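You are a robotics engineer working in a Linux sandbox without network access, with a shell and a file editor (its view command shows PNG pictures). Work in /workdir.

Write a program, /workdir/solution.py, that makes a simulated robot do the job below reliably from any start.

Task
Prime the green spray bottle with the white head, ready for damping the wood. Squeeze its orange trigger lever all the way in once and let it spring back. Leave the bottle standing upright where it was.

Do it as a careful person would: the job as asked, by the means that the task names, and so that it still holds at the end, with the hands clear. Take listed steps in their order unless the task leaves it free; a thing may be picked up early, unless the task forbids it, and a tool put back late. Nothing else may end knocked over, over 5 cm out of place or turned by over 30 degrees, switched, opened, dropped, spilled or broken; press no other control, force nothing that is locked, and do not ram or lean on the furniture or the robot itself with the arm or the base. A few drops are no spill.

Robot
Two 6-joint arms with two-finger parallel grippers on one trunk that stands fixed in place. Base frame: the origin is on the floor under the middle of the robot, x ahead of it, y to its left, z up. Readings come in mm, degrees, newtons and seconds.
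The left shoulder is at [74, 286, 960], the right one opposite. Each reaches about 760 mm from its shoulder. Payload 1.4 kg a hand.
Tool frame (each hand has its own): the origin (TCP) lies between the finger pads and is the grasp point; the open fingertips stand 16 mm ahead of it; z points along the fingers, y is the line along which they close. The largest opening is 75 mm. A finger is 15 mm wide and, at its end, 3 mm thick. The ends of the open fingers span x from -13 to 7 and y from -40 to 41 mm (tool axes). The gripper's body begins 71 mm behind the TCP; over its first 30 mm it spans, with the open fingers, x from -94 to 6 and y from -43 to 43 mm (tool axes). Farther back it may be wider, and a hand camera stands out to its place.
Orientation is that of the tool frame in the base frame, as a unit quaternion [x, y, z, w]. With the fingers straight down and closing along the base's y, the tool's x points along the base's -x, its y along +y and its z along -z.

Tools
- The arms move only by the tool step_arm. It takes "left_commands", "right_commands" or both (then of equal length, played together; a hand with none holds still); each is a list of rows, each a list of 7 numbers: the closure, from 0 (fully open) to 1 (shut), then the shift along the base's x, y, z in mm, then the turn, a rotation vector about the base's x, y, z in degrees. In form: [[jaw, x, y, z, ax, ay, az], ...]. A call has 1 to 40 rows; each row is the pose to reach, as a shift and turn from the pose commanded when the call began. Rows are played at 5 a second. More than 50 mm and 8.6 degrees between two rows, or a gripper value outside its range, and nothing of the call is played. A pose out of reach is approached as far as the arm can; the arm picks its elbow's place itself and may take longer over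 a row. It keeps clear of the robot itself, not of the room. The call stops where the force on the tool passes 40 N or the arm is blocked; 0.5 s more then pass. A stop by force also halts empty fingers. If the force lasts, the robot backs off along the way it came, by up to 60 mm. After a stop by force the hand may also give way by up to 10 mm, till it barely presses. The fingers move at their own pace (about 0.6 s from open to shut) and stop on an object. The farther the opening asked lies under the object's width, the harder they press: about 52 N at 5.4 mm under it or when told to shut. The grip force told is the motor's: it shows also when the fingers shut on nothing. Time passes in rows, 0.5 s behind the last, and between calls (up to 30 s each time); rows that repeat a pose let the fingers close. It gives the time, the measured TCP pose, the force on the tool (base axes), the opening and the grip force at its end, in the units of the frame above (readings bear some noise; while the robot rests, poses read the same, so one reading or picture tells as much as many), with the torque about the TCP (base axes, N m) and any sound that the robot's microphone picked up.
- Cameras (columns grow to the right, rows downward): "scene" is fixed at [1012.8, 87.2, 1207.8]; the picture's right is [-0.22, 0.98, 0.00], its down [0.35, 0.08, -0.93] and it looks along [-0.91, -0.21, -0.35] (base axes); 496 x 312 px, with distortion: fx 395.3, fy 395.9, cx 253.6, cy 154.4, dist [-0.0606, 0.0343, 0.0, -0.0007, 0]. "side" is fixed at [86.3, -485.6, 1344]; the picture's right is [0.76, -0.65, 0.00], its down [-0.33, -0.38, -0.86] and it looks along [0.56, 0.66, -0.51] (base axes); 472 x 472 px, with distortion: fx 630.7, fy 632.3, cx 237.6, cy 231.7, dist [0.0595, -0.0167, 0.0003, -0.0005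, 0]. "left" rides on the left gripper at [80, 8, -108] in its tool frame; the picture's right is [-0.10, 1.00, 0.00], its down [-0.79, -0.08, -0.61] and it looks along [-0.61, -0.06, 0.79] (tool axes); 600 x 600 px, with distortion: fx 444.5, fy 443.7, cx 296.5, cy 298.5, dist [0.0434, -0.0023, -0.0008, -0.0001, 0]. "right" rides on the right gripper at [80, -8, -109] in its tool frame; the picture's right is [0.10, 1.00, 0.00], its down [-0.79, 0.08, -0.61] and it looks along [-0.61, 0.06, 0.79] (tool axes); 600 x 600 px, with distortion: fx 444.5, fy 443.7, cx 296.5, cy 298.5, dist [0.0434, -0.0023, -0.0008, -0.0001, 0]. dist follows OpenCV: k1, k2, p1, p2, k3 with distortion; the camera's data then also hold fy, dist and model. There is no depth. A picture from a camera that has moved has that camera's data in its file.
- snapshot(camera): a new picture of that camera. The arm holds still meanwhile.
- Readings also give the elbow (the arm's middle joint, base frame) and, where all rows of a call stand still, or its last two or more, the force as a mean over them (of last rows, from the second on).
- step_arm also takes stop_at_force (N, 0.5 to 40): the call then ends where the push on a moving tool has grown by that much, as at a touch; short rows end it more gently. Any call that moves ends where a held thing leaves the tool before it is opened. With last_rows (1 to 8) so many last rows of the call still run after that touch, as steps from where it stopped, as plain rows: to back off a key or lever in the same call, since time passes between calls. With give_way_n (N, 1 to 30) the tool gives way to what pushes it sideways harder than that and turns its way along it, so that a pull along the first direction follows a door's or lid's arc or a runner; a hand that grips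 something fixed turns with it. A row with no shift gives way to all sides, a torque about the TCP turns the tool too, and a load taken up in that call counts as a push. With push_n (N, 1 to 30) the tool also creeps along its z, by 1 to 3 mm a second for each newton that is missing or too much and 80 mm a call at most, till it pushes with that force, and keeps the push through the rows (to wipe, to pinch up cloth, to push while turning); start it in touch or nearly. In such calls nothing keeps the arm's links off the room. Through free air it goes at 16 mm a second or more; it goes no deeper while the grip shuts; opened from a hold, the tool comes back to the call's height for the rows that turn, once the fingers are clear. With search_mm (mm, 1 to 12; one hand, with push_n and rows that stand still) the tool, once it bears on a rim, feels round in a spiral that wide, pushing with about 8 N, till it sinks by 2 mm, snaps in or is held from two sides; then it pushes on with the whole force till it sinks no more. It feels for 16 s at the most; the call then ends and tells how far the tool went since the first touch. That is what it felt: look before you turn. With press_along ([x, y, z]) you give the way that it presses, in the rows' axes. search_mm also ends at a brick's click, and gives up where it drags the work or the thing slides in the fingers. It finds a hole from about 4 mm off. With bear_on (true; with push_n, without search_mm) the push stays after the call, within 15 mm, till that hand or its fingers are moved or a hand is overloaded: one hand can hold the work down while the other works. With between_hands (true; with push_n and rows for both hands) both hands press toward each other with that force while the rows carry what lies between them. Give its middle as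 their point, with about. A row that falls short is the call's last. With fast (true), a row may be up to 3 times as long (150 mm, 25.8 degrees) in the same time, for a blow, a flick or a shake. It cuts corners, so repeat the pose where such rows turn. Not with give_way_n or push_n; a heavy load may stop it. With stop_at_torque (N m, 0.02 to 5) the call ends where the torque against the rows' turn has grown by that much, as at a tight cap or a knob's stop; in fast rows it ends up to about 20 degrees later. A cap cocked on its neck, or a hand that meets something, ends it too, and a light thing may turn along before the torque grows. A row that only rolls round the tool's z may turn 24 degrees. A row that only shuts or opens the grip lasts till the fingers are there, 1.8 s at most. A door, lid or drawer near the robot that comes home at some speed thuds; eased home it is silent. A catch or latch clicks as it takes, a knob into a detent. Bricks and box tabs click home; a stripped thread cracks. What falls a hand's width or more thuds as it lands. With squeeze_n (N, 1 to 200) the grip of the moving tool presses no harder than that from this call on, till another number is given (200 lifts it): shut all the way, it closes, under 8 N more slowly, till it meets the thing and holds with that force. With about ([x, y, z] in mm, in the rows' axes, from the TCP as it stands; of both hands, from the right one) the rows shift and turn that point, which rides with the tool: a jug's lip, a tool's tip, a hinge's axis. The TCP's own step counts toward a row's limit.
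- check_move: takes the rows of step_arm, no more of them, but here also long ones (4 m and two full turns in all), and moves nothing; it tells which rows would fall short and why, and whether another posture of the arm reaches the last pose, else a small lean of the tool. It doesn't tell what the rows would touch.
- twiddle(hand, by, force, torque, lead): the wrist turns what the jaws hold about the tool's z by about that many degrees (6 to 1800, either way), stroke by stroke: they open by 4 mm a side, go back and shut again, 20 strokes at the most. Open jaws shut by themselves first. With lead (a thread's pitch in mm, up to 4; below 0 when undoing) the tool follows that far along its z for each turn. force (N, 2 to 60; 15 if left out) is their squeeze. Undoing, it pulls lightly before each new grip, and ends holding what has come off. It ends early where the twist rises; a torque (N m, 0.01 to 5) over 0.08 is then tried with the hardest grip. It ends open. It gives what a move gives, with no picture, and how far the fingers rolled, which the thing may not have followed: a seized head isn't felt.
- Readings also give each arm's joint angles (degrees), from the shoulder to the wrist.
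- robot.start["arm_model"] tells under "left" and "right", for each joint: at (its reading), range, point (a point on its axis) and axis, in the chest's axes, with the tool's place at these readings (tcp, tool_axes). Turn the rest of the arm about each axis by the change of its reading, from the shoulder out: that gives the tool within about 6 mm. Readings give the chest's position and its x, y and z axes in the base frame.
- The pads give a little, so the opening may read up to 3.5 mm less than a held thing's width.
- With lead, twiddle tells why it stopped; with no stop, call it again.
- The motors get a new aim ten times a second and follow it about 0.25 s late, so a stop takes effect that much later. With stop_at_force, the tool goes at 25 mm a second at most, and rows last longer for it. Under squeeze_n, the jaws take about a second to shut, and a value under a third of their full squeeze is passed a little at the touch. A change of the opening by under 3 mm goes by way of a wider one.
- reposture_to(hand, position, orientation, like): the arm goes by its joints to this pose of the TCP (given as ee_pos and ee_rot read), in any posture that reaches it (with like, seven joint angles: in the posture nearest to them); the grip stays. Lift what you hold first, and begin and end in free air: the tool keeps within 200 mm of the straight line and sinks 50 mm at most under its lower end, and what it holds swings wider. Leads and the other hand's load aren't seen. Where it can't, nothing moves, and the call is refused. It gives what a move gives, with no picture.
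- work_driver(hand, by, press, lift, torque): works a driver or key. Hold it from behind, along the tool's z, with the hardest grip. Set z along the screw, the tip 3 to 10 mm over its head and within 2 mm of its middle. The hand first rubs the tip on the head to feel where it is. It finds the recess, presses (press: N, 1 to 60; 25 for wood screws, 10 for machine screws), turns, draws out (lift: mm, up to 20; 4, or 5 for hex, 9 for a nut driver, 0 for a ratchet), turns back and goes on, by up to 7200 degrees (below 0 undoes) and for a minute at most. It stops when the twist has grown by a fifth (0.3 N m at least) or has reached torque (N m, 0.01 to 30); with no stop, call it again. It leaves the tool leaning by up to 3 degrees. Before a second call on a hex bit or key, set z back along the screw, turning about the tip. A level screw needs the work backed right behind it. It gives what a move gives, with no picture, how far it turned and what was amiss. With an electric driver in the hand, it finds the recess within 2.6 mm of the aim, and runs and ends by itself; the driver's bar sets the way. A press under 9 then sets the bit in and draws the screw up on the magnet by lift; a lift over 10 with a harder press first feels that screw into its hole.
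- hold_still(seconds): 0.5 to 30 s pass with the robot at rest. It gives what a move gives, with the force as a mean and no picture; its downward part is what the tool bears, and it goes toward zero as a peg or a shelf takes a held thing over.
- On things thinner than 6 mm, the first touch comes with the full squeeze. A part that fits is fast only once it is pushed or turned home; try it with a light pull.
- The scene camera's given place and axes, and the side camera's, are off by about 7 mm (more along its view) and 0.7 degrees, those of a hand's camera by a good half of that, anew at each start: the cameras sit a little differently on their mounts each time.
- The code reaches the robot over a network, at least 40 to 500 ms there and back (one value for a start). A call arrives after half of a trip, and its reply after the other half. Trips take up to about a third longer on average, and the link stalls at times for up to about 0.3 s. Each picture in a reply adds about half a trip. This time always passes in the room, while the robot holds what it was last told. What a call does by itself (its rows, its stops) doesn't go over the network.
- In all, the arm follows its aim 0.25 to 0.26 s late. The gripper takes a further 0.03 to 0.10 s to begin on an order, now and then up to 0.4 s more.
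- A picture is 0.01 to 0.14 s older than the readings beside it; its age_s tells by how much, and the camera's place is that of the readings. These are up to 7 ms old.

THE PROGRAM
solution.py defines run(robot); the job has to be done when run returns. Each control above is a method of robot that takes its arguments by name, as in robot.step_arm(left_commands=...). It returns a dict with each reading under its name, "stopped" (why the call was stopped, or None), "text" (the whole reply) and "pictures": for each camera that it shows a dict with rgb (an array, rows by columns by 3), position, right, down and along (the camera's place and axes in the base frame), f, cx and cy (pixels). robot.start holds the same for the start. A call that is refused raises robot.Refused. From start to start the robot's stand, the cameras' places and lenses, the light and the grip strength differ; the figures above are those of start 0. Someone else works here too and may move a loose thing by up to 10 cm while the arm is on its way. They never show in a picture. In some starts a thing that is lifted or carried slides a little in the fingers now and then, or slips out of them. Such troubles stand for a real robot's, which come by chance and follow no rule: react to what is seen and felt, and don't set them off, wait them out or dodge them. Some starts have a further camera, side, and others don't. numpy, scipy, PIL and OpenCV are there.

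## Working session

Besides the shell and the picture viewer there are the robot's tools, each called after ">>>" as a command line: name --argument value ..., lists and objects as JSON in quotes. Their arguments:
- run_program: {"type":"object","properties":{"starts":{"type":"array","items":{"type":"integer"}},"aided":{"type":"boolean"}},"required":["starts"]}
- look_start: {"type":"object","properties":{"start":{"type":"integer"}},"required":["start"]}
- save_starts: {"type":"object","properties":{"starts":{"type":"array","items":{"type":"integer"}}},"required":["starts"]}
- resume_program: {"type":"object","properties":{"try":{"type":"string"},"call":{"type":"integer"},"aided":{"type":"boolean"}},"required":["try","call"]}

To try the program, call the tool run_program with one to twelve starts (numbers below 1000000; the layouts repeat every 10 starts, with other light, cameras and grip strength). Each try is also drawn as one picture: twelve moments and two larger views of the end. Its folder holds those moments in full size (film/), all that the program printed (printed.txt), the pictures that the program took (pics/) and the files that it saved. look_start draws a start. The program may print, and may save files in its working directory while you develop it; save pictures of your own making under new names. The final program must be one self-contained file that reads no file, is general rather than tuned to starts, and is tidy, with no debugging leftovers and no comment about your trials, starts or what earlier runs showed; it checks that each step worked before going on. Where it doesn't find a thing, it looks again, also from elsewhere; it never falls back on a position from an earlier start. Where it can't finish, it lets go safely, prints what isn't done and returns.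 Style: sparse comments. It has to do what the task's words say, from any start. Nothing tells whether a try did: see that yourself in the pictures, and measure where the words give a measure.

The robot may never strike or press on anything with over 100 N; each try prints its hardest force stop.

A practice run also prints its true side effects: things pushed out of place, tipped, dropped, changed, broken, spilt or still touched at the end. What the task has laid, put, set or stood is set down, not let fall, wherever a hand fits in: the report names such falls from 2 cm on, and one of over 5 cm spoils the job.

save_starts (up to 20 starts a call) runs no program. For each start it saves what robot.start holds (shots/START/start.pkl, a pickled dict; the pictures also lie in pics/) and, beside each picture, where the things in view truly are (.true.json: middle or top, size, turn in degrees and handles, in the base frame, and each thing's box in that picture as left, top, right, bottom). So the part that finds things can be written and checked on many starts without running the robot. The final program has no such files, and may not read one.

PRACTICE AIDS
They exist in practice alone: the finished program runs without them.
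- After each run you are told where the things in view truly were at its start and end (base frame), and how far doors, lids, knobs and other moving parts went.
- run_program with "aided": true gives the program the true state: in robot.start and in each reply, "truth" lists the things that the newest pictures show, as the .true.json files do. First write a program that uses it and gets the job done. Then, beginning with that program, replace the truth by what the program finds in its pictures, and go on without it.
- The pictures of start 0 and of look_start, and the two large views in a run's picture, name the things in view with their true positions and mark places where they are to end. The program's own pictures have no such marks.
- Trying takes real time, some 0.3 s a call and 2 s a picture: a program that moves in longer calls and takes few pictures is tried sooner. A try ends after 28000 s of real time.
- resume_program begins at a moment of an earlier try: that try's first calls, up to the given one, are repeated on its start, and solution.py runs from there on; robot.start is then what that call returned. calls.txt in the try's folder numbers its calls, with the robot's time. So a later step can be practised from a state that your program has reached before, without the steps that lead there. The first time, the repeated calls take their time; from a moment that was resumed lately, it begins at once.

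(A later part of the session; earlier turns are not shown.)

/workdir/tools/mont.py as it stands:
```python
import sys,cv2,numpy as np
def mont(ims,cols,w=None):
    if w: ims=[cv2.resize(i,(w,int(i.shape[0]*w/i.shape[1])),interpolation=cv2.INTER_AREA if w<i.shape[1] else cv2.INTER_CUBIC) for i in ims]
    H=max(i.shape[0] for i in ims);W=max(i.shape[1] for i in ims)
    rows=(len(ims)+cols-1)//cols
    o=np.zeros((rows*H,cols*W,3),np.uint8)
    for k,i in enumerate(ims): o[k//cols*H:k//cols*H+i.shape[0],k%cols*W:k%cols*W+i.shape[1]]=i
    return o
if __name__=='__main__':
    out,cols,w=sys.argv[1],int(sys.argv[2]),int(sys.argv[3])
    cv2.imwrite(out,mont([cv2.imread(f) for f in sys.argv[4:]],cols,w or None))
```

```bash
cd /workdir && wc -l tools/part1.py tools/part2.py tools/dev.py && cat tools/part1.py
```

```text
  403 tools/part1.py
  247 tools/part2.py
   28 tools/dev.py
  678 total
"""Prime the spray bottle: pinch its trigger against its neck once, then let go.

A shape model of the bottle is fitted to the pictures. The fixed cameras give its rough place;
the hand's camera, calibrated on the fingertips, steers the level hand around neck and trigger.
Units are mm and degrees.
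"""
from collections import namedtuple

import cv2
import numpy as np
from scipy.ndimage import map_coordinates
from scipy.optimize import least_squares
from scipy.spatial.transform import Rotation

GREEN, ORANGE, WHITE = 1, 2, 3
UP = np.array([0.0, 0.0, 1.0])

# Bottle frame: origin in the middle of the foot, x toward the nozzle, z up.
BODY = [  # height, half length, half width, superellipse exponent
    (1, 33.6, 20.9, 2.45), (8, 40.9, 26.6, 2.45), (75, 40.5, 27.1, 2.45), (87, 38.7, 25.9, 2.4),
    (97, 34.9, 22.6, 2.25), (107, 29.9, 21.3, 2.1), (117, 24.8, 19.4, 2.15), (125, 20.6, 17.3, 2.25),
    (131, 17.5, 16.7, 2.3), (136, 15.1, 16.2, 2.25), (141, 13.7, 14.0, 2.15), (148, 13.4, 13.7, 2),
    (166, 13.3, 13.3, 2)]
COLLAR = np.array([0.0, 0.0, 176.0])
PIVOT = np.array([36.0, 0.0, 203.0])
FULL_STROKE = 20.0
GLARE_WIDTH = 4.0
# The TCP's place for the pinch; low enough for the wedge-shaped fingers to pass under the head.
PINCH = np.array([14.5, 0.0, 154.0])
PINCH_SHORT = 1.0

# Tool frame: outline of the open +y finger near its tip, as the hand's camera sees it.
FINGER = np.array([[4.7, 45.8, -9.4], [4.7, 40.7, 16.5], [4.7, 37.5, 15.9], [-5.4, 37.5, 15.9],
                   [-19.9, 37.5, 0.0]])
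OPENING = 75.0
FINGER_SLOPE = 0.85
PINCHED_OPENING = (42.0, 56.0)
STANDOFF = 170.0
JOINT_SLACK = np.array([0.2, 0.5, 0.5, 0.45, 0.25, 0.2])
ATTEMPTS = 4

Part = namedtuple("Part", "name colour corners rounding")
Outline = namedtuple("Outline", "points pixels normals rounding colour on_lever")
Sighting = namedtuple("Sighting", "pose lever score match")


class Setback(Exception):
    """A step did not work."""


class Pose:
    def __init__(self, pos, rot):
        self.pos, self.rot = np.array(pos, float), rot

    def apply(self, points):
        return self.rot.apply(points) + self.pos

    def inverse(self):
        return Pose(-self.rot.inv().apply(self.pos), self.rot.inv())

    def __mul__(self, other):
        return Pose(self.apply(other.pos), self.rot * other.rot)

    def nudged(self, shift, turn, about):
        """Shifted, and turned about one of its own points."""
        rot = Rotation.from_rotvec(turn, degrees=True) * self.rot
        return Pose(self.apply(about) + shift - rot.apply(about), rot)


def turn_between(start, end):
    return (end * start.inv()).as_rotvec(degrees=True)


def about_z(angle):
    return Rotation.from_euler("z", angle, degrees=True)


def ramp(value, zero, one):
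    return np.clip((value - zero) / (one - zero), 0, 1)


def sample(image, pixels, order=1):
    return map_coordinates(image, [pixels[..., 1], pixels[..., 0]], order=order, mode="nearest")


def grid(reach, step):
    line = np.arange(-reach, reach + step / 2, step)
    return np.stack(np.meshgrid(line, line), -1).reshape(-1, 2)


# ---------------------------------------------------------------- the bottle's shape

def ring(z, a, b, exponent=2):
    angle = np.linspace(0, 2 * np.pi, 32, endpoint=False)
    unit = np.c_[np.cos(angle), np.sin(angle)]
    return np.c_[np.sign(unit) * abs(unit) ** (2 / exponent) * [a, b], np.full(len(angle), z)]


def slab(profile, half_width):
    return np.array([[x, y, z] for x, z in profile for y in (-half_width, half_width)], float)


PARTS = [Part("body", GREEN, np.r_[ring(*a), ring(*b)], 0) for a, b in zip(BODY, BODY[1:])] + [
    Part("collar", ORANGE, np.r_[ring(166.1, 16.4, 16.4), ring(183.2, 16.4, 16.4)], 0),
    Part("stem", ORANGE, np.r_[ring(183.2, 10.7, 10.7), ring(196, 10.7, 10.7)], 0),
    Part("lever", ORANGE, slab([(32.1, 201), (39.4, 202.5), (45.6, 176.2), (39.7, 179.5)], 5.5), 1),
    Part("lever", ORANGE, slab([(39.7, 179.5), (45.6, 176.2), (42.4, 159.4), (38.7, 158.9)], 5.5), 1),
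    Part("nozzle", ORANGE, slab([(43, 209.6), (56.5, 209.6), (56.5, 221.9), (43, 221.9)], 6.8), 1),
    Part("head", WHITE, slab([(-17, 198), (10, 199), (41, 209), (41, 222), (-20, 221), (-28, 213)], 10), 3),
    Part("head", WHITE, slab([(-17, 198), (-28, 213), (-35.5, 190), (-33, 187)], 10), 3),
]


def pull_lever(points, angle):
    return Rotation.from_euler("y", angle, degrees=True).apply(points - PIVOT) + PIVOT


def back_to_front(eye):
    def rank(part):
        if part.name in ("head", "nozzle"):
            return 0 if eye[2] < 198 else 4, (part.name == "nozzle") * (eye[0] - 44)
        if part.name == "lever":
            return 3 if eye[0] > 25 else 1, 0
        return 2, -abs(part.corners[:, 2].mean() - eye[2])
    return sorted(PARTS, key=rank)


# ---------------------------------------------------------------- seeing

def camera_pose(picture):
    axes = np.array([picture["right"], picture["down"], picture["along"]], float)
    return Pose(picture["position"], Rotation.from_matrix(axes.T))


class View:
    """One picture with its camera and its maps of green and orange."""

    def __init__(self, picture, camera=None, tool=None, opening=OPENING):
        self.camera = camera or camera_pose(picture)
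        self.tool, self.opening = tool, opening
        self.focal = np.array([picture["f"], picture.get("fy", picture["f"])], float)
        self.centre = np.array([picture["cx"], picture["cy"]], float)
        self.dist = np.zeros(5) if picture.get("dist") is None else np.array(picture["dist"], float)
        image = cv2.GaussianBlur(np.asarray(picture["rgb"], np.float32), (0, 0), 0.7)
        greys = image[::4, ::4].reshape(-1, 3)
        greys = greys[(greys.min(1) > 30) & (greys.max(1) < 240)]
        if len(greys):
            image /= np.median(greys / greys.mean(1, keepdims=True), 0)
        self.image = image
        hue, sat, val = cv2.split(cv2.cvtColor(image / 255, cv2.COLOR_RGB2HSV))
        self.green = ramp(hue, 75, 95) * ramp(hue, 170, 155) * ramp(sat, 0.1, 0.45) * ramp(val, 0.03, 0.08)
        self.orange = ramp(hue, 10, 18) * ramp(hue, 58, 48) * ramp(sat, 0.12, 0.62) * ramp(val, 0.08, 0.16)

    def project(self, points, camera=None):
        local = (camera or self.camera).inverse().apply(points)
        depth = np.maximum(local[:, 2], 1)
        x, y = local[:, 0] / depth, local[:, 1] / depth
        k1, k2, p1, p2, k3 = self.dist
        r2 = np.minimum(x * x + y * y, 1.5)
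        gain = 1 + r2 * (k1 + r2 * (k2 + r2 * k3))
        bent = np.c_[x * gain + 2 * p1 * x * y + p2 * (r2 + 2 * x * x),
                     y * gain + 2 * p2 * x * y + p1 * (r2 + 2 * y * y)]
        return bent * self.focal + self.centre, depth

    def point_at(self, pixel, depth):
        flat = (np.array([[pixel]], float) - self.centre) / self.focal
        return self.camera.apply(np.r_[cv2.undistortPoints(flat, np.eye(3), self.dist)[0, 0], 1] * depth)

    def tint(self, colour, pixels):
        """How much the pixels (one outline point per first index) look like their point's colour."""
        result = np.empty(pixels.shape[:-1])
        for wanted, image in ((GREEN, self.green), (ORANGE, self.orange)):
            result[colour == wanted] = sample(image, pixels[colour == wanted])
        return result

    def behind_fingers(self, points):
        if self.tool is None:
            return np.zeros(len(points), bool)
        to_tool = self.tool.inverse()
        eye, points = to_tool.apply(self.camera.pos), to_tool.apply(points)
        sideways = points[:, 1] - eye[1]
        share = (np.copysign(self.opening / 2, sideways) - eye[1]) / (sideways + 1e-9)
        x, _, z = (eye + share[:, None] * (points - eye)).T
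        return (share < 0.95) & (z < 18) & (x < 20) & (x > -8 - 0.9 * (16 - z))


def outline(view, pose, lever=0.0):
    """Points along the visible rims of the green and orange parts."""
    parts = back_to_front(pose.inverse().apply(view.camera.pos))
    layers = np.full(view.green.shape, len(parts), np.uint8)
    pieces = []
    for layer, part in enumerate(parts):
        corners = pull_lever(part.corners, lever) if part.name == "lever" else part.corners
        pixels, depth = view.project(pose.apply(corners))
        hull = cv2.convexHull(pixels.astype(np.float32), returnPoints=False)[:, 0]
        px_per_mm = view.focal[0] / max(depth.mean(), 50)
        rounding = part.rounding * px_per_mm
        polygon = np.round(np.clip(pixels[hull], -5000, 5000) * 16).astype(np.int32)
        cv2.fillConvexPoly(layers, polygon, layer, shift=4)
        if rounding > 0.7:
            cv2.polylines(layers, [polygon], True, layer, round(2 * rounding - 0.5), shift=4)
        if part.colour == WHITE:
            continue
        after = np.roll(hull, -1)
        sides = pixels[after] - pixels[hull]
        lengths = np.linalg.norm(sides, axis=1) + 1e-9
        run = np.r_[0, np.cumsum(lengths)]
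        spacing = max(2.5, (2.5 if part.colour == GREEN else 1) * px_per_mm, run[-1] / 400)
        marks = np.arange(spacing / 2, run[-1], spacing)
        side = np.searchsorted(run, marks) - 1
        share = ((marks - run[side]) / lengths[side])[:, None]
        spots = pixels[hull[side]] + share * sides[side]
        normals = sides[side][:, ::-1] * [1, -1] / lengths[side, None]
        normals *= np.sign(((spots - pixels[hull].mean(0)) * normals).sum(1))[:, None]
        points = (1 - share) * part.corners[hull[side]] + share * part.corners[after[side]]
        same = [np.full(len(side), value) for value in (rounding, part.colour, part.name == "lever", layer)]
        pieces.append((points, spots + rounding * normals, normals, *same))
    *fields, own = map(np.concatenate, zip(*pieces))
    rim = Outline(*fields)
    names = np.array([part.name for part in parts] + [""])
    colours = np.array([part.colour for part in parts] + [0])
    inner = sample(layers, rim.pixels - 1.5 * rim.normals, 0)
    outer = sample(layers, rim.pixels + 2.5 * rim.normals, 0)
    keep = (outer == len(parts)) | (outer < own) & (colours[outer] != rim.colour) & (rim.colour == ORANGE)
    keep &= (names[inner] == names[own]) & ((colours[outer] != WHITE) | (abs(rim.points[:, 2] - 200) > 5))
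    keep &= ((rim.pixels > 3) & (rim.pixels < np.array(layers.shape[::-1]) - 4)).all(1)
    keep &= ~view.behind_fingers(pose.apply(posed_points(rim, lever)))
    return Outline(*(field[keep] for field in rim))


def posed_points(rim, lever):
    return np.where(rim.on_lever[:, None], pull_lever(rim.points, lever), rim.points)


def strongest(profiles, first, last):
    """For each place on the profiles, their largest value from first to last steps farther on."""
    return np.maximum.reduce([np.roll(profiles, -step, 1) for step in range(first, last + 1)])


def edge_offsets(view, rim, reach, px_per_mm):
    """For each outline point: how far outward its part ends, and whether such an edge was found.

    Glare washes the colour out of a rim, so an edge may lie a little beyond the colour's end.
    """
    glare = max(round(2 * GLARE_WIDTH * px_per_mm), 6)
    margin = glare + 4
    steps = np.arange(-round(2 * reach) - margin, round(2 * reach) + margin + 1) / 2
    pixels = rim.pixels[:, None] + steps[None, :, None] * rim.normals[:, None]
    rgb = np.stack([sample(view.image[..., k], pixels) for k in range(3)], -1)
    tint = view.tint(rim.colour, pixels)
    slope = np.gradient(rgb, 0.5, axis=1)
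    contrast = np.linalg.norm(slope, axis=-1)
    sharp = np.maximum(contrast - 0.25 * (np.roll(contrast, 5, 1) + np.roll(contrast, -5, 1)), 0)
    edge = sharp / (sharp + 3) * (contrast >= strongest(contrast, -2, 2))
    inside = np.maximum(strongest(tint, -6, -2), 0.7 * strongest(tint, -glare, -2))
    drop = np.clip(1.5 * (inside - strongest(tint, 4, 6)), 0, 1)
    brighter = slope.sum(-1) > 0
    outdone = brighter * strongest(edge * drop * ~brighter, 2, glare)
    score = (edge * drop * (1 - outdone))[:, margin:-margin]
    steps, contrast = steps[margin:-margin], contrast[:, margin - 1:1 - margin]
    best = (score * np.exp(-0.5 * (steps / reach) ** 2)).argmax(1)
    rows = np.arange(len(best))
    before, peak, behind = (contrast[rows, best + k] for k in range(3))
    between = np.clip((behind - before) / (4 * np.maximum(2 * peak - before - behind, 1e-6)), -0.25, 0.25)
    return steps[best] + between, score[rows, best] > 0.1


def fit(view, guess, turn_doubt, lever=0.0, lever_doubt=0.01):
    """Pull the model's outline onto the picture's edges. The doubts say how far the guess may be off."""
    state = np.zeros(7)
    stiffness = 3 / np.r_[60, 60, 60, turn_doubt, lever_doubt]
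    px_per_mm = view.focal[0] / max(view.project(guess.apply(COLLAR[None]))[1][0], 80)

    def model(x):
        return guess.nudged(x[:3], x[3:6], COLLAR), lever + x[6]

    for reach in np.maximum(np.array([6, 4.5, 3, 2, 1.5, 1, 1]) * px_per_mm, 3):
        rim = outline(view, *model(state))
        offsets, found = edge_offsets(view, rim, reach, px_per_mm)
        if found.sum() < 30:
            return None
        rim, offsets = Outline(*(field[found] for field in rim)), offsets[found]

        def misfit(x):
            pose, angle = model(x)
            pixels = view.project(pose.apply(posed_points(rim, angle)))[0]
            return ((pixels - rim.pixels) * rim.normals).sum(1) + rim.rounding - offsets

        now = misfit(state)
        slopes = np.stack([(misfit(state + 0.01 * axis) - now) / 0.01 for axis in np.eye(7)], 1)
        step = np.zeros(7)
        for _ in range(5):
            weight = 1 / np.sqrt(1 + ((now + slopes @ step) / (reach / 3)) ** 2)
            step = -np.linalg.lstsq(np.r_[slopes * weight[:, None], np.diag(stiffness)],
                                    np.r_[now * weight, state * stiffness], rcond=None)[0]
        state += step

    rim = outline(view, *model(state))
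    offsets, found = edge_offsets(view, rim, 3, px_per_mm)
    hits = found & (abs(offsets) < max(1.3, 0.6 * px_per_mm))
    groups = [rim.colour == GREEN, rim.colour == ORANGE]
    if view.tool is not None:
        groups.append(rim.on_lever)
    match = min(hits[group].sum() / max(group.sum(), 10) for group in groups)
    return Sighting(*model(state), hits.sum() - 0.5 * (~hits).sum(), match)


def collar_spots(view):
    """The thickest orange patches that border on green, as (pixel, radius)."""
    green = cv2.morphologyEx((view.green > 0.6).astype(np.uint8), cv2.MORPH_OPEN, np.ones((4, 4)))
    to_green = cv2.distanceTransform(1 - green, cv2.DIST_L2, 5)

    def thickness(bridge):
        disc = cv2.getStructuringElement(cv2.MORPH_ELLIPSE, (bridge, bridge))
        orange = cv2.morphologyEx((view.orange > 0.6).astype(np.uint8), cv2.MORPH_CLOSE, disc)
        radius = cv2.distanceTransform(orange, cv2.DIST_L2, 5)
        return radius * (to_green < 2 * radius + 4)

    radius = thickness(3)
    for _ in range(3):
        _, size, _, pixel = cv2.minMaxLoc(radius)
        if size < 2.5:
            return
        near = cv2.circle(np.zeros_like(green), pixel, int(2 * size), 1, -1)
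        _, whole_size, _, whole_pixel = cv2.minMaxLoc(thickness(int(size) | 1), near)
        if whole_size > 1.15 * size:  # a streak of glare had split the patch
            yield np.array(whole_pixel, float), whole_size
        yield np.array(pixel, float), size
        cv2.circle(radius, pixel, int(3 * size), 0, -1)


def rough_poses(view, pixel, size):
    """Upright poses, the likeliest first, that put the collar near this pixel."""
    depth = view.focal[0] * 10.5 / size
    px_per_mm = view.focal[0] / depth
    shifts = grid(10, 2) * px_per_mm
    results = []
    for heading in range(0, 360, 20):
        pose = Pose(view.point_at(pixel, depth) - COLLAR, about_z(heading))
        rim = Outline(*(field[::2] for field in outline(view, pose)))
        if len(rim.points) < 20:
            continue
        best = []
        for scale in 1.07 ** np.arange(-5, 6):
            spots = (pixel + scale * (rim.pixels - pixel))[:, None] + shifts
            across = (px_per_mm * rim.normals)[:, None]
            deep, inner, outer = (view.tint(rim.colour, spots + mm * across) for mm in (-3.5, -1.5, 1.5))
            score = (np.maximum(deep, inner) - outer - 0.3).sum(0)
            place = view.point_at(pixel + shifts[score.argmax()], depth / scale)
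            best.append((score.max(), Pose(place - COLLAR, pose.rot)))
        results.append(max(best, key=lambda entry: entry[0]))
    return [pose for _, pose in sorted(results, key=lambda entry: -entry[0])]


def best_of(sightings):
    sightings = [seen for seen in sightings if seen and seen.match > 0.45]
    return max(sightings, key=lambda seen: seen.score, default=None)


def find_bottle(view):
    """The standing bottle, or None."""
    tilt_doubt = 1 if view.tool is None else 4
    best = None
    for pixel, size in collar_spots(view):
        for guess in rough_poses(view, pixel, size)[:4]:
            best = best_of([best, fit(view, guess, [tilt_doubt, tilt_doubt, 40])])
        if best and best.match > 0.6:
            break
    return best


def calibrate_mount(views, nominal):
    """The hand camera's pose in the tool frame, from the open fingertips in its pictures."""
    slopes = []
    for view in views:
        shade = np.log(view.image.mean(2) + 10)
        slopes.append((cv2.Sobel(shade, -1, 1, 0), cv2.Sobel(shade, -1, 0, 1)))
    share = np.linspace(0.02, 0.98, 25)[:, None]
    fingers, seen = [], []
    for corners in (FINGER, FINGER * [1, -1, 1]):
        points = np.concatenate([a + (b - a) * (share if np.linalg.norm(b - a) > 5 else share[4::8])
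                                 for a, b in zip(corners, corners[1:])])
        pixels = views[0].project(points, nominal)[0]
        normals = np.gradient(pixels, axis=0)[:, ::-1] * [1, -1]
        normals /= np.linalg.norm(normals, axis=1, keepdims=True)
        shift = np.zeros(2)
        for shifts in (grid(0.1 * views[0].focal[0], 1), grid(1.5, 0.25)):
            spots = pixels + (shift + shifts)[:, None]
            score = sum(np.sqrt(abs(sample(dx, spots) * normals[:, 0] + sample(dy, spots) * normals[:, 1]))
                        for dx, dy in slopes).mean(1)
            shift = shift + shifts[score.argmax()]
        fingers.append(points)
        seen.append(pixels.mean(0) + shift)

    def misfit(x):
        camera = nominal.nudged(x[:3], x[3:], np.zeros(3))
        off = [views[0].project(points, camera)[0].mean(0) - spot for points, spot in zip(fingers, seen)]
        return np.r_[np.ravel(off) / 0.5, x[:3] / 3, x[3:] / 1]

    result = least_squares(misfit, np.zeros(6))
    if result.cost > 20:
        raise Setback("the fingertips are not where the hand's camera should see them")
    return nominal.nudged(result.x[:3], result.x[3:], np.zeros(3))
```

```bash
cd /workdir && cat tools/part2.py && cat tools/dev.py && ls runs
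```

```text
# ---------------------------------------------------------------- moving

class Arm:
    def __init__(self, robot, side):
        self.robot, self.side = robot, side
        self.model = robot.start["arm_model"][side]
        self.driven = np.any(self.model["axis"], axis=1)
        self.shoulder = np.add(robot.start["chest position"], self.model["point"][0])
        self.read(robot.start)
        self.home = self.pose
        self.slack = np.zeros(6)
        picture = robot.start["pictures"][side]
        self.nominal_mount = self.pose.inverse() * camera_pose(picture)
        self.mount = None
        self.first_view = View(picture)

    def read(self, reply):
        self.pose = Pose(reply[self.side + "_ee_pos"], Rotation.from_quat(reply[self.side + "_ee_rot"]))
        self.joints = np.array(reply[self.side + "_joint angles"], float)
        self.opening = reply[self.side + "_gripper_width"]
        self.grip = reply[self.side + "_grasp_force"]

    def jacobian(self):
        """The tool's shift and turn per degree of each joint."""
        link, axes, points = Pose(np.zeros(3), Rotation.identity()), [], []
        for axis, point, angle in zip(self.model["axis"], self.model["point"], self.joints - self.model["at"]):
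            axes.append(link.rot.apply(axis))
            points.append(link.apply(point))
            link = link.nudged(0, angle * axes[-1], point)
        shifts = np.radians(np.cross(axes, link.apply(self.model["tcp"]) - points))
        return np.c_[shifts, axes][self.driven].T

    def play(self, rows, **options):
        """Returns why the arm was stopped, if it was."""
        rows = [[float(value) for value in row] for row in rows]
        reply = self.robot.step_arm(**{self.side + "_commands": rows}, **options)
        self.read(reply)
        return reply["stopped"]

    def move(self, target, stride=25.0):
        """Go there with open fingers. Joints that reverse get their friction's slack on top."""
        jacobian, joints = self.jacobian(), self.joints
        step = np.r_[target.pos - self.pose.pos, turn_between(self.pose.rot, target.rot)]
        wanted = np.linalg.lstsq(jacobian, step, rcond=None)[0]
        extra = ramp(abs(wanted), 0, 0.15) * (JOINT_SLACK * np.sign(wanted) - self.slack)
        count = min(int(max(np.linalg.norm(step[:3]) / stride, np.linalg.norm(step[3:]) / 5)) + 2, 39)
        shares = np.linspace(0, 1, count + 1)[1:]
        shares = (shares + (1 - np.cos(np.pi * shares)) / 2) / 2
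        stopped = self.play([[0, *(share * step + jacobian @ extra)] for share in [*shares, 1]])
        moved = (self.joints - joints)[self.driven]
        held_back = np.clip(self.slack + wanted + extra - moved, -JOINT_SLACK, JOINT_SLACK)
        self.slack = np.where(abs(moved) > 0.25, JOINT_SLACK * np.sign(moved), held_back)
        if stopped:
            raise Setback(f"the {self.side} arm was stopped: {stopped}")

    def set_jaws(self, openings, **options):
        return self.play([[np.clip(1 - opening / OPENING, 0, 1), *np.zeros(6)] for opening in openings], **options)

    def let_go(self):
        for _ in range(3):
            if self.opening < OPENING - 3:
                self.set_jaws([*np.arange(self.opening + 4, OPENING - 3, 4), OPENING, OPENING, OPENING])
        if self.opening < OPENING - 3:
            raise Setback(f"the {self.side} hand does not open")

    def back_off(self, distance):
        self.move(self.pose * Pose([0, 0, -distance], Rotation.identity()), stride=12)

    def withdraw(self):
        """Let go, and draw a reaching hand straight back."""
        self.let_go()
        if self.pose.rot.apply(UP)[2] > -0.5:
            self.back_off(np.clip(self.pose.pos[0] - self.home.pos[0] - 40, 60, 130))

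    def park(self):
        place = np.array([self.home.pos[0], self.shoulder[1], self.home.pos[2] + 20])
        if np.linalg.norm(self.pose.pos - place) > 30:
            self.move(Pose(place, self.home.rot))

    def view(self):
        picture = self.robot.snapshot(camera=self.side)["pictures"][self.side]
        tool = camera_pose(picture) * self.nominal_mount.inverse()
        if self.mount is None:
            self.mount = calibrate_mount([View(picture), self.first_view], self.nominal_mount)
        return View(picture, tool * self.mount, tool, self.opening)

    def look(self, last=None):
        for _ in range(2):
            view = self.view()
            seen = best_of([find_bottle(view), last and fit(view, last.pose, [2, 2, 2])])
            if seen:
                return seen
        raise Setback("the hand's camera does not see the bottle standing")

    def lever_angle(self, bottle):
        """How far the trigger is pulled, or None if the picture does not tell."""
        view = self.view()
        seen = best_of(fit(view, bottle, [1, 1, 1], guess, 15) for guess in np.linspace(0, FULL_STROKE, 3))
        return seen and seen.lever


def levelled(pose):
    """The bottle without its lean toward the hand, which a side view hardly tells."""
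    nozzle = pose.rot.apply([1, 0, 0])
    across = np.cross(UP, nozzle) / np.linalg.norm(nozzle[:2])
    rot = Rotation.from_matrix(np.c_[nozzle, across, np.cross(nozzle, across)])
    return Pose(pose.apply(COLLAR) - rot.apply(COLLAR), rot)


def pinch_pose(bottle, way, gap=0.0):
    """The hand, coming along the bottle's y (way is 1 or -1), this far short of the pinch.

    It is level near the bottle. Farther off it dips, which lifts its camera off the table.
    """
    ahead = np.array([0.0, way, 0.0])
    dip = Rotation.from_euler("y", 15 * ramp(gap, 60, STANDOFF), degrees=True)
    axes = Rotation.from_matrix(np.c_[-UP, np.cross(UP, ahead), ahead])
    return bottle * Pose(PINCH - (PINCH_SHORT + gap) * ahead, axes * dip)


def choose_approach(arms, bottle):
    """The arm and the way in that bend the wrist least."""
    def straightness(choice):
        arm, way = choice
        hand = pinch_pose(bottle, way)
        reach = (hand.apply([0, 0, -200]) - arm.shoulder)[:2]
        return reach @ hand.rot.apply(UP)[:2] / np.linalg.norm(reach)
    return max(((arm, way) for arm in arms for way in (1, -1)), key=straightness)


# ---------------------------------------------------------------- the job

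def survey(robot, arms):
    """The bottle's rough pose, from the fixed cameras or else from the hands' cameras."""
    for camera in ("scene", "side"):
        if camera in robot.start["pictures"]:
            seen = find_bottle(View(robot.snapshot(camera=camera)["pictures"][camera]))
            if seen:
                return seen.pose
    for arm in arms:
        arm.park()
    for arm in arms:
        for share in (0.2, 0.8):
            place = [arm.home.pos[0] + 20, share * arm.shoulder[1], arm.home.pos[2] + 60]
            arm.move(Pose(place, Rotation.from_euler("y", -40, degrees=True) * arm.home.rot))
            seen = find_bottle(arm.view())
            if seen:
                return seen.pose
        arm.park()
    raise Setback("no camera sees the bottle standing")


def close_in(arm):
    """Steer the open fingers around neck and trigger, looking again after every step."""
    seen = None
    for _ in range(20):
        seen = arm.look(seen)
        bottle = levelled(seen.pose)
        way = np.sign(bottle.rot.apply([0, 1, 0]) @ arm.pose.rot.apply(UP))
        low, side, depth = pinch_pose(bottle, way).inverse().apply(arm.pose.pos)
        gap, astray = -depth, max(abs(side), abs(low) / 2)
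        askew = np.linalg.norm(turn_between(arm.pose.rot, pinch_pose(bottle, way, gap).rot))
        # Going deeper lifts the fingers' sloping upper edge on the trigger just as rising does.
        edge_height = -low - FINGER_SLOPE * gap
        if -9 < gap < 5 and -2.5 < edge_height < 3 and abs(side) < 3.5 and askew < 6:
            return seen.pose
        if askew > 45 or gap < -20:
            raise Setback("the bottle stands differently now")
        if gap < 45 and (astray > 10 or askew > 12):
            arm.back_off(70 - gap)
            continue
        if gap < 20:
            low = np.clip(low, -2, 4)
            target = pinch_pose(bottle, way, -low / FINGER_SLOPE) * Pose([low, 0, 0], Rotation.identity())
        else:
            if astray < 3 + 0.3 * max(gap - 30, 0) and askew < 4 + 0.1 * gap:
                gap -= np.clip(0.45 * gap, 16, 50)
            target = pinch_pose(bottle, way, gap)
        if gap < 25 and askew < 4:
            target.rot = arm.pose.rot
        arm.move(target, stride=np.clip(gap / 4, 6, 20))
    raise Setback("the fingers did not get around the trigger")


def squeeze(arm, bottle):
    """One stroke; if the trigger is not seen at its stop, the same stroke goes on harder."""
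    narrowest, widest = PINCHED_OPENING
    arm.set_jaws([*np.arange(OPENING - 5, narrowest, -4), 0, 0, 0], squeeze_n=22)
    if arm.opening > narrowest:
        angle = arm.lever_angle(bottle)
        if angle is None or angle < FULL_STROKE - 1 or arm.grip < 12:
            arm.set_jaws([0, 0, 0, 0], squeeze_n=40)
            angle = arm.lever_angle(bottle)
        pulled = FULL_STROKE - 4 < angle if angle is not None else narrowest < arm.opening < widest
        if pulled and arm.grip > 12:
            return
    raise Setback(f"the trigger did not go all the way in (opening {arm.opening:.0f} mm)")


def finish(arm, bottle):
    """Let the trigger go, get clear, and see that all is as it was."""
    arm.let_go()
    angle = arm.lever_angle(bottle)
    arm.withdraw()
    seen = arm.look()
    if angle is None or angle > 4:
        angle = arm.lever_angle(seen.pose)
    if angle is None or angle > 4:
        raise Setback("the trigger is not seen to have sprung back")
    if np.linalg.norm(seen.pose.apply(COLLAR) - bottle.apply(COLLAR)) > 40:
        raise Setback("the bottle has shifted")


def run(robot):
    arms = [Arm(robot, "left"), Arm(robot, "right")]
    failures = (Setback, robot.Refused)
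    for _ in range(ATTEMPTS):
        arm = None
        try:
            bottle = levelled(survey(robot, arms))
            arm, way = choose_approach(arms, bottle)
            for other in arms:
                if other is not arm:
                    other.park()
            arm.move(pinch_pose(bottle, way, STANDOFF))
            bottle = close_in(arm)
            squeeze(arm, bottle)
            break
        except failures as failure:
            print(f"Setback: {failure}.")
        try:
            if arm:
                arm.withdraw()
                arm.park()
        except failures as failure:
            print(f"Not done: the bottle is not primed, and {failure}.")
            return
    else:
        print("Not done: the bottle is not primed.")
        return
    try:
        finish(arm, bottle)
        print("Done: the trigger went all the way in once and sprang back; the bottle stands.")
    except failures as failure:
        print(f"The trigger was squeezed once, but {failure}.")


import json
np.set_printoptions(precision=1, suppress=True, linewidth=200)
_look, _play, _move, _view, _lever, _ls = Arm.look, Arm.play, Arm.move, Arm.view, Arm.lever_angle, least_squares
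_log, _ops = open('log.txt', 'w'), []
def _p(*a): print(*a, file=_log, flush=True)
def least_squares(*a, **k):
    r = _ls(*a, **k); _p('mount', r.x, round(r.cost, 1)); return r
def _dview(self):
    _ops.append((self.side, self.opening)); json.dump(_ops, open('openings.json', 'w')); return _view(self)
def _dlook(self, *a, **k):
    s = _look(self, *a, **k)
    way = 1 if (s.pose.rot.inv() * self.pose.rot).apply(UP)[1] > 0 else -1
    g = pinch_pose(levelled(s.pose), way)
    low, side, depth = g.inverse().apply(self.pose.pos)
    _p(f'look gap {-depth:.1f} up {-low:.1f} side {side:.1f} edge {-low + .85 * depth:.1f} askew {turn_between(g.rot, self.pose.rot)} match {s.match:.2f}', s.pose.apply(COLLAR), s.pose.rot.as_euler('zyx', degrees=True))
    return s
def _dplay(self, rows, **k):
    r = _play(self, rows, **k)
    if r or rows[-1][0] or not np.any(rows[-1][1:]): _p('   jaws', self.pose.pos, self.opening, self.grip, r)
    return r
def _dmove(self, t, *a, **k):
    try: _move(self, t, *a, **k)
    finally: _p('   move', self.side, self.pose.pos, 'err', self.pose.pos - t.pos, turn_between(t.rot, self.pose.rot), self.joints)
def _dlever(self, b):
    a = _lever(self, b); _p('lever', a if a is None else round(a, 1)); return a
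Arm.look, Arm.play, Arm.move, Arm.view, Arm.lever_angle = _dlook, _dplay, _dmove, _dview, _dlever
002_start0
003_start0
004_start1
004_start4
004_start7
005_start0
006_start0
007_start1
007_start4
007_start7
008_start0
008_start1
008_start2
008_start3
008_start4
008_start5
009_start10
009_start11
009_start12
009_start13
009_start6
009_start7
009_start8
009_start9
```

```bash
cd /workdir && for s in 7 6 13; do echo == $s; cat runs/009_start$s/log.txt; cat runs/009_start$s/printed.txt; done; ls runs/009_start7 runs/009_start7/pics; cat runs/009_start7/calls.txt
```

```text
== 7
   move left [ 260.3  301.5 1014.7] err [ 0.9  1.5 -2.8] [0.1 0.2 0.1] [ -0.6  -5.3   0.  101.8  83.8  89.6  -0.5]
   move right [497.6 -32.  958.6] err [-1.2  3.5  5.2] [ 0.8 -0.8  0.6] [ 42.9  20.7   0.  116.9 -28.5 131.4  14. ]
mount [-1.9  0.1  5.   0.1  0.3  0.1] 1.7
look gap 157.3 up -10.1 side 4.5 edge -143.8 askew [-3.6 14.2  0.1] match 0.84 [656.  -52.8 989.1] [90.3 -1.3  4.6]
   move right [552.6 -40.4 969.1] err [ 5.  -3.3  0.8] [ 0.1 -0.  -0.5] [ 37.5  28.    0.  112.8 -42.8 126.9   9.5]
look gap 101.8 up 1.5 side -2.2 edge -85.0 askew [ 0.1  6.4 -1.5] match 0.91 [655.7 -51.  988.6] [91.8 -0.6  4.6]
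   move right [595.2 -36.1 969.7] err [-3.1  0.5  1.9] [ 0.  -0.1 -0.1] [ 34.7  36.9   0.  105.7 -52.8 123.1   4.5]
look gap 58.1 up 3.2 side -0.9 edge -46.2 askew [ 0.  -0.1  1.5] match 0.78 [654.4 -51.  987.4] [90.2 -2.   4.6]
   move right [622.4 -36.  966.6] err [ 1.  -1.1 -0. ] [0.  0.2 0.1] [ 33.3  41.4   0.   97.9 -49.1 123.1   4.7]
look gap 31.2 up 1.2 side -1.2 edge -25.4 askew [-0.2  0.2  0.3] match 0.71 [654.6 -51.1 986.2] [89.9 -2.5  4.8]
   move right [638.7 -33.1 966.5] err [0.3 1.6 1. ] [ 0.2 -0.3 -0.3] [ 32.5  44.4   0.   92.8 -47.4 122.5   4.7]
look gap 14.7 up 1.8 side 1.3 edge -10.7 askew [ 0.1 -0.1 -0.3] match 0.71 [654.5 -50.5 985.3] [90.3 -2.2  4.8]
   move right [650.6 -33.8 966.6] err [-0.7  0.6  0.2] [-0.1 -0.1  0.1] [ 31.7  46.2   0.   89.4 -45.8 121.7   4.7]
look gap 3.0 up 2.8 side 0.2 edge 0.2 askew [-0.7 -0.2  0.9] match 0.86 [654.4 -50.3 984.4] [89.2 -4.2  5.4]
   jaws [651.5 -38.  961.8] 46.1 19.7 None
lever 24.7
   jaws [651.5 -34.6 961.5] 75.2 0.1 None
lever 0.3
   move right [521.5 -34.2 962.6] err [-0.   1.8 -1.1] [ 0.4 -0.2 -0.3] [ 41.5  28.6   0.  121.4 -59.  131.2   4.8]
look gap 132.6 up -5.9 side -8.2 edge -118.7 askew [-0.7  0.7  2.1] match 0.88 [654.8 -46.9 989.9] [88.3 -0.6  4.9]
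Done: the trigger went all the way in once and sprang back; the bottle stands.
== 6
   move left [ 265.5  301.7 1018. ] err [2.2 1.7 0.5] [ 0.1 -0.1  0.2] [ -0.7  -4.4   0.  100.2  84.2  89.6  -0.7]
   move right [396.1 -90.4 959.6] err [1.  2.7 3.4] [ 0.6 -0.8  0.1] [ 48.   -2.4   0.  144.  -31.3 135.   15.7]
mount [ 0.1  0.2 -4.1 -0.1 -0.6 -0.2] 1.2
look gap 159.8 up -7.9 side 0.2 edge -143.8 askew [-4.5 14.1 -1.2] match 0.76 [557.6 -99.8 988.2] [92.8 -0.3  5. ]
   move right [443.1 -92.4 956.2] err [ -3.   -3.5 -11.3] [-1.4  1.4 -0.3] [ 41.1   7.5   0.  143.3 -50.3 127.7  10.1]
look gap 113.9 up -11.6 side 0.3 edge -108.5 askew [-1.6  8.2 -0.7] match 0.76 [ 558.9 -102.7  988.5] [93.6 -0.5  4.8]
   move right [493.3 -89.7 968. ] err [0.2 0.9 0.2] [ 0.1 -0.   0. ] [ 36.2  17.8   0.  137.5 -64.7 122.5   5.1]
look gap 62.2 up 2.2 side -3.1 edge -50.7 askew [-0.5  0.5  2.6] match 0.67 [ 556.8 -101.6  986.7] [91.1 -3.   5.3]
   move right [520.8 -86.3 966.5] err [-0.4 -0.4  0.4] [ 0.2 -0.1  0.2] [ 34.9  22.9   0.  130.7 -63.8 123.6   5.4]
look gap 34.5 up 1.2 side -0.4 edge -28.2 askew [ 0.5 -0.1  0.9] match 0.66 [ 556.4 -101.9  986. ] [90.4 -3.1  5. ]
   move right [536.9 -86.6 966.8] err [ 0.1 -0.9  1.4] [-0.2  0.1 -0.1] [ 33.5  24.9   0.  127.3 -62.1 122.2   5.4]
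look gap 18.8 up 2.1 side -0.7 edge -13.9 askew [0.2 0.  0.7] match 0.74 [ 556.8 -101.9  985.4] [90.5 -2.7  5. ]
   move right [553.3 -85.4 966.2] err [-0.   0.3 -0.6] [0.  0.1 0. ] [ 32.3  27.2   0.  123.4 -60.6 121.1   5.3]
look gap 3.1 up 2.1 side -0.4 edge -0.6 askew [-0.3  0.1  1.4] match 0.79 [ 557.4 -101.4  984.7] [89.8 -4.2  5.5]
   jaws [554.5 -88.4 963.9] 51.6 17.3 None
lever 21.3
   jaws [554.8 -85.1 963.3] 74.8 0.1 None
lever 0.1
   move right [422.7 -89.4 965.6] err [-2.2 -0.4  1.2] [ 0.6 -0.3 -0.3] [ 45.9  10.4   0.  149.4 -69.5 134.5   5.4]
look gap 131.7 up -2.0 side 1.7 edge -114.0 askew [-0.2  0.2 -2.6] match 0.71 [556.4 -98.4 988. ] [94.  -2.6  5.6]
Done: the trigger went all the way in once and sprang back; the bottle stands.
== 13
   move left [ 258.9  299.8 1015. ] err [-0.1 -0.2 -2.5] [0.1 0.2 0.1] [ -0.3  -5.6   0.  102.   84.   89.4  -0.4]
   move right [394.1 -82.9 947.1] err [1.4 1.1 2.8] [ 0.6 -0.5 -0.3] [ 49.2   0.6   0.  144.2 -33.6 136.1  16.8]
mount [-2.8 -0.1 -0.4  0.3 -0.7 -0.3] 0.8
look gap 165.5 up -10.0 side 5.7 edge -150.7 askew [ 0.4 14.5 -1. ] match 0.81 [561.2 -97.5 979. ] [92.  -0.5  0.4]
   move right [444.6 -86.7 952.5] err [ 0.3  0.2 -4.6] [-1.1  0.3  0.2] [ 42.6  10.    0.  141.8 -51.5 130.    6. ]
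look gap 118.3 up -3.2 side 1.8 edge -103.7 askew [-2.4  7.8  0.7] match 0.77 [ 564.3 -100.3  977.3] [91.6 -6.1  1.6]
   move right [494.9 -87.4 956.4] err [ 0.3 -0.2  0.7] [0.1 0.1 0.1] [ 37.4  20.7   0.  135.9 -65.  125.7   2.4]
look gap 66.7 up 1.9 side -2.4 edge -54.8 askew [0.2 1.3 1.9] match 0.77 [ 562.5 -100.2  976.2] [89.8 -3.8  1.3]
   move right [525.1 -84.6 957.2] err [0.2 0.5 2.6] [ 0.1 -0.3 -0.4] [ 35.9  26.3   0.  128.8 -65.6 126.5   1.2]
look gap 36.9 up 2.6 side 0.3 edge -28.8 askew [ 0.4 -0.3 -0. ] match 0.64 [ 562.8 -100.2  976.4] [89.4 -3.6  1.1]
   move right [541.1 -84.5 952.6] err [-0.6  0.6 -2. ] [-0.2  0.3  0.2] [ 34.4  28.9   0.  125.5 -64.4 124.8   1.2]
look gap 20.8 up -1.6 side -0.1 edge -19.2 askew [0.1 0.  0.7] match 0.84 [562.6 -99.8 975.9] [88.9 -3.4  1.1]
   move right [557.2 -83.8 955. ] err [0.1 1.  0.8] [-0.  -0.1  0.2] [ 33.2  30.5   0.  121.8 -62.4 123.6   1.1]
look gap 4.6 up 0.6 side 1.7 edge -3.3 askew [ 0.8 -0.1 -0.9] match 0.85 [ 563.  -100.1  976.3] [90.6 -1.   0.4]
   move right [560.6 -85.5 954.9] err [-0.5 -0.  -0.1] [ 0.  -0.1 -0.2] [ 32.7  30.8   0.  121.2 -62.1 123.    1.1]
look gap 1.2 up 0.8 side -0.1 edge -0.3 askew [ 0.8 -0.2 -0.8] match 0.85 [ 562.9 -100.   976. ] [90.4 -1.2  0.4]
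   jaws [562.  -89.4 953.8] 51.5 17.7 None
lever 21.1
   jaws [561.5 -86.4 953.6] 75.2 0.1 None
lever 0.2
   move right [430.2 -85.4 953.2] err [-1.3  0.5 -0.8] [0.2 0.2 0.1] [ 46.4  15.6   0.  146.9 -72.  136.6   1.1]
look gap 129.8 up -2.5 side -0.8 edge -112.9 askew [-0.1  0.3 -0.9] match 0.82 [561.2 -97.9 977.5] [90.7 -2.4  1. ]
Done: the trigger went all the way in once and sprang back; the bottle stands.
runs/009_start7:
calls.txt
film
film.png
log.txt
openings.json
pics
printed.txt
solution.py

runs/009_start7/pics:
000_left.json
000_left.png
000_right.json
000_right.png
000_scene.json
000_scene.png
000_side.json
000_side.png
001_scene.json
001_scene.png
005_right.json
005_right.png
008_right.json
008_right.png
010_right.json
010_right.png
013_right.json
013_right.png
015_right.json
015_right.png
018_right.json
018_right.png
021_right.json
021_right.png
023_right.json
023_right.png
026_right.json
026_right.png
1 0.5 s snapshot
2 5.6 s step_arm
3 9.8 s step_arm
4 10.1 s snapshot
5 15.0 s step_arm
6 15.3 s snapshot
7 19.7 s step_arm
8 20.0 s snapshot
9 24.6 s step_arm
10 24.9 s snapshot
11 29.2 s step_arm
12 29.6 s snapshot
13 34.0 s step_arm
14 34.3 s snapshot
15 40.5 s step_arm
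16 40.8 s snapshot
17 44.6 s step_arm
18 44.9 s snapshot
19 49.4 s step_arm
20 49.7 s snapshot
```

```bash
cd /workdir && python tools/mont.py /tmp/m.png 3 1800 runs/009_start7/pics/018_right.png runs/009_start7/pics/021_right.png runs/009_start7/pics/023_right.png runs/009_start6/pics/018_right.png runs/009_start6/pics/021_right.png runs/009_start6/pics/023_right.png; for s in 8 9 10 11 12; do echo == $s; tail -n 7 runs/009_start$s/log.txt; done
```

```text
== 8
look gap 2.4 up 3.5 side -0.6 edge 1.4 askew [-0.3 -0.3  0.7] match 0.81 [557.2 -50.3 978.1] [88.4 -3.4  4.4]
   jaws [556.3 -38.9 958.4] 51.1 18.0 None
lever 21.1
   jaws [556.1 -34.6 958.3] 74.9 0.1 None
lever 0.2
   move right [424.2 -32.2 957.8] err [-1.9  1.5 -1.4] [ 0.2  0.1 -0.1] [ 53.3  19.9   0.  137.8 -66.8 143.9   4.6]
look gap 131.3 up -1.1 side 2.9 edge -112.7 askew [-0.2  0.5 -0.7] match 0.83 [556.6 -50.6 979.6] [90.3 -1.4  4.1]
== 9
look gap 0.7 up 0.5 side 0.3 edge -0.1 askew [-0.4 -0.1 -0.3] match 0.77 [672.7 -49.1 963.9] [87.9  0.6  3.3]
   jaws [672.9 -36.6 942.5] 51.6 20.5 None
lever 20.4
   jaws [673.3 -33.4 941.9] 74.9 0.1 None
lever -0.2
   move right [543.6 -28.  936.2] err [ 0.2  1.5 -5.8] [-0.2  0.5 -0.5] [ 41.1  37.1   0.  114.9 -61.3 133.3   2.3]
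look gap 126.8 up -3.6 side 3.7 edge -111.4 askew [-1.5  0.5 -2.2] match 0.70 [671.4 -47.6 960.7] [90.  -2.5  3.3]
== 10
look gap 0.7 up 0.6 side -0.9 edge -0.0 askew [-1.4 -0.1  1.6] match 0.79 [ 578.8 -101.1  955.2] [88.2  1.7  2.5]
   jaws [578.6 -89.7 933.4] 50.5 19.0 None
lever 20.7
   jaws [578.5 -86.2 930.6] 74.5 0.1 None
lever -0.0
   move right [446.8 -85.4 932.3] err [-1.7  1.7  1. ] [ 0.7 -0.2 -0.4] [ 44.1  22.8   0.  144.8 -77.4 134.1   1.1]
look gap 129.9 up 1.7 side -7.8 edge -108.7 askew [-0.5  0.2  2.5] match 0.93 [577.3 -98.3 952.4] [87.5  0.9  1.6]
== 11
look gap -0.6 up -0.1 side -0.6 edge 0.4 askew [-0.3 -0.4  0.2] match 0.83 [667.6 -52.  973.8] [91.3  1.5  1.8]
   jaws [667.8 -41.3 948.6] 50.0 19.9 None
lever 21.1
   jaws [667.7 -38.5 949. ] 75.3 0.1 None
lever 0.3
   move right [538.1 -40.7 947. ] err [ 0.3  1.8 -2.7] [-0.1  0.  -0.4] [ 39.2  32.8   0.  119.8 -62.3 127.8   1. ]
look gap 126.8 up -3.3 side -9.6 edge -111.1 askew [-1.6  0.3  0.9] match 0.73 [666.  -45.6 972.1] [90.5  0.1  2.3]
== 12
look gap -2.2 up -3.0 side 0.3 edge -1.1 askew [ 0.1 -0.3 -1.1] match 0.74 [575.5 -48.4 961. ] [88.1  2.4 -1.8]
   jaws [578.3 -38.2 933.7] 51.2 17.9 None
lever 20.2
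   jaws [578.3 -34.6 933.5] 74.6 0.1 None
lever 0.0
   move right [446.  -28.6 931.2] err [-2.4  0.1 -2.2] [ 0.3 -0.  -0.2] [ 51.9  29.4   0.  132.6 -72.1 144.6  -1.3]
look gap 127.6 up -2.6 side 0.9 edge -111.1 askew [ 0.5 -0.1  0.5] match 0.78 [573.6 -50.5 956.3] [86.8 -2.  -1.9][ WARN:0@0.099] global loadsave.cpp:275 findDecoder imread_('runs/009_start6/pics/021_right.png'): can't open/read file: check file path/integrity
[ WARN:0@0.100] global loadsave.cpp:275 findDecoder imread_('runs/009_start6/pics/023_right.png'): can't open/read file: check file path/integrity
Traceback (most recent call last):
  File "/workdir/tools/mont.py", line 11, in <module>
    cv2.imwrite(out,mont([cv2.imread(f) for f in sys.argv[4:]],cols,w or None))
                    ~~~~^^^^^^^^^^^^^^^^^^^^^^^^^^^^^^^^^^^^^^^^^^^^^^^^^^^^^^
  File "/workdir/tools/mont.py", line 3, in mont
    if w: ims=[cv2.resize(i,(w,int(i.shape[0]*w/i.shape[1])),interpolation=cv2.INTER_AREA if w<i.shape[1] else cv2.INTER_CUBIC) for i in ims]
                                   ^^^^^^^
AttributeError: 'NoneType' object has no attribute 'shape'
```

View /tmp/m.png

```text
The path /tmp/m.png does not exist. Please provide a valid path.
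```

```bash
cd /workdir && a=($(ls runs/009_start7/pics/*_right.png | tail -n 4 | head -n 3)); b=($(ls runs/009_start6/pics/*_right.png | tail -n 4 | head -n 3)); python tools/mont.py /tmp/m.png 3 600 ${a[@]} ${b[@]}
```

```text
(no output)
```

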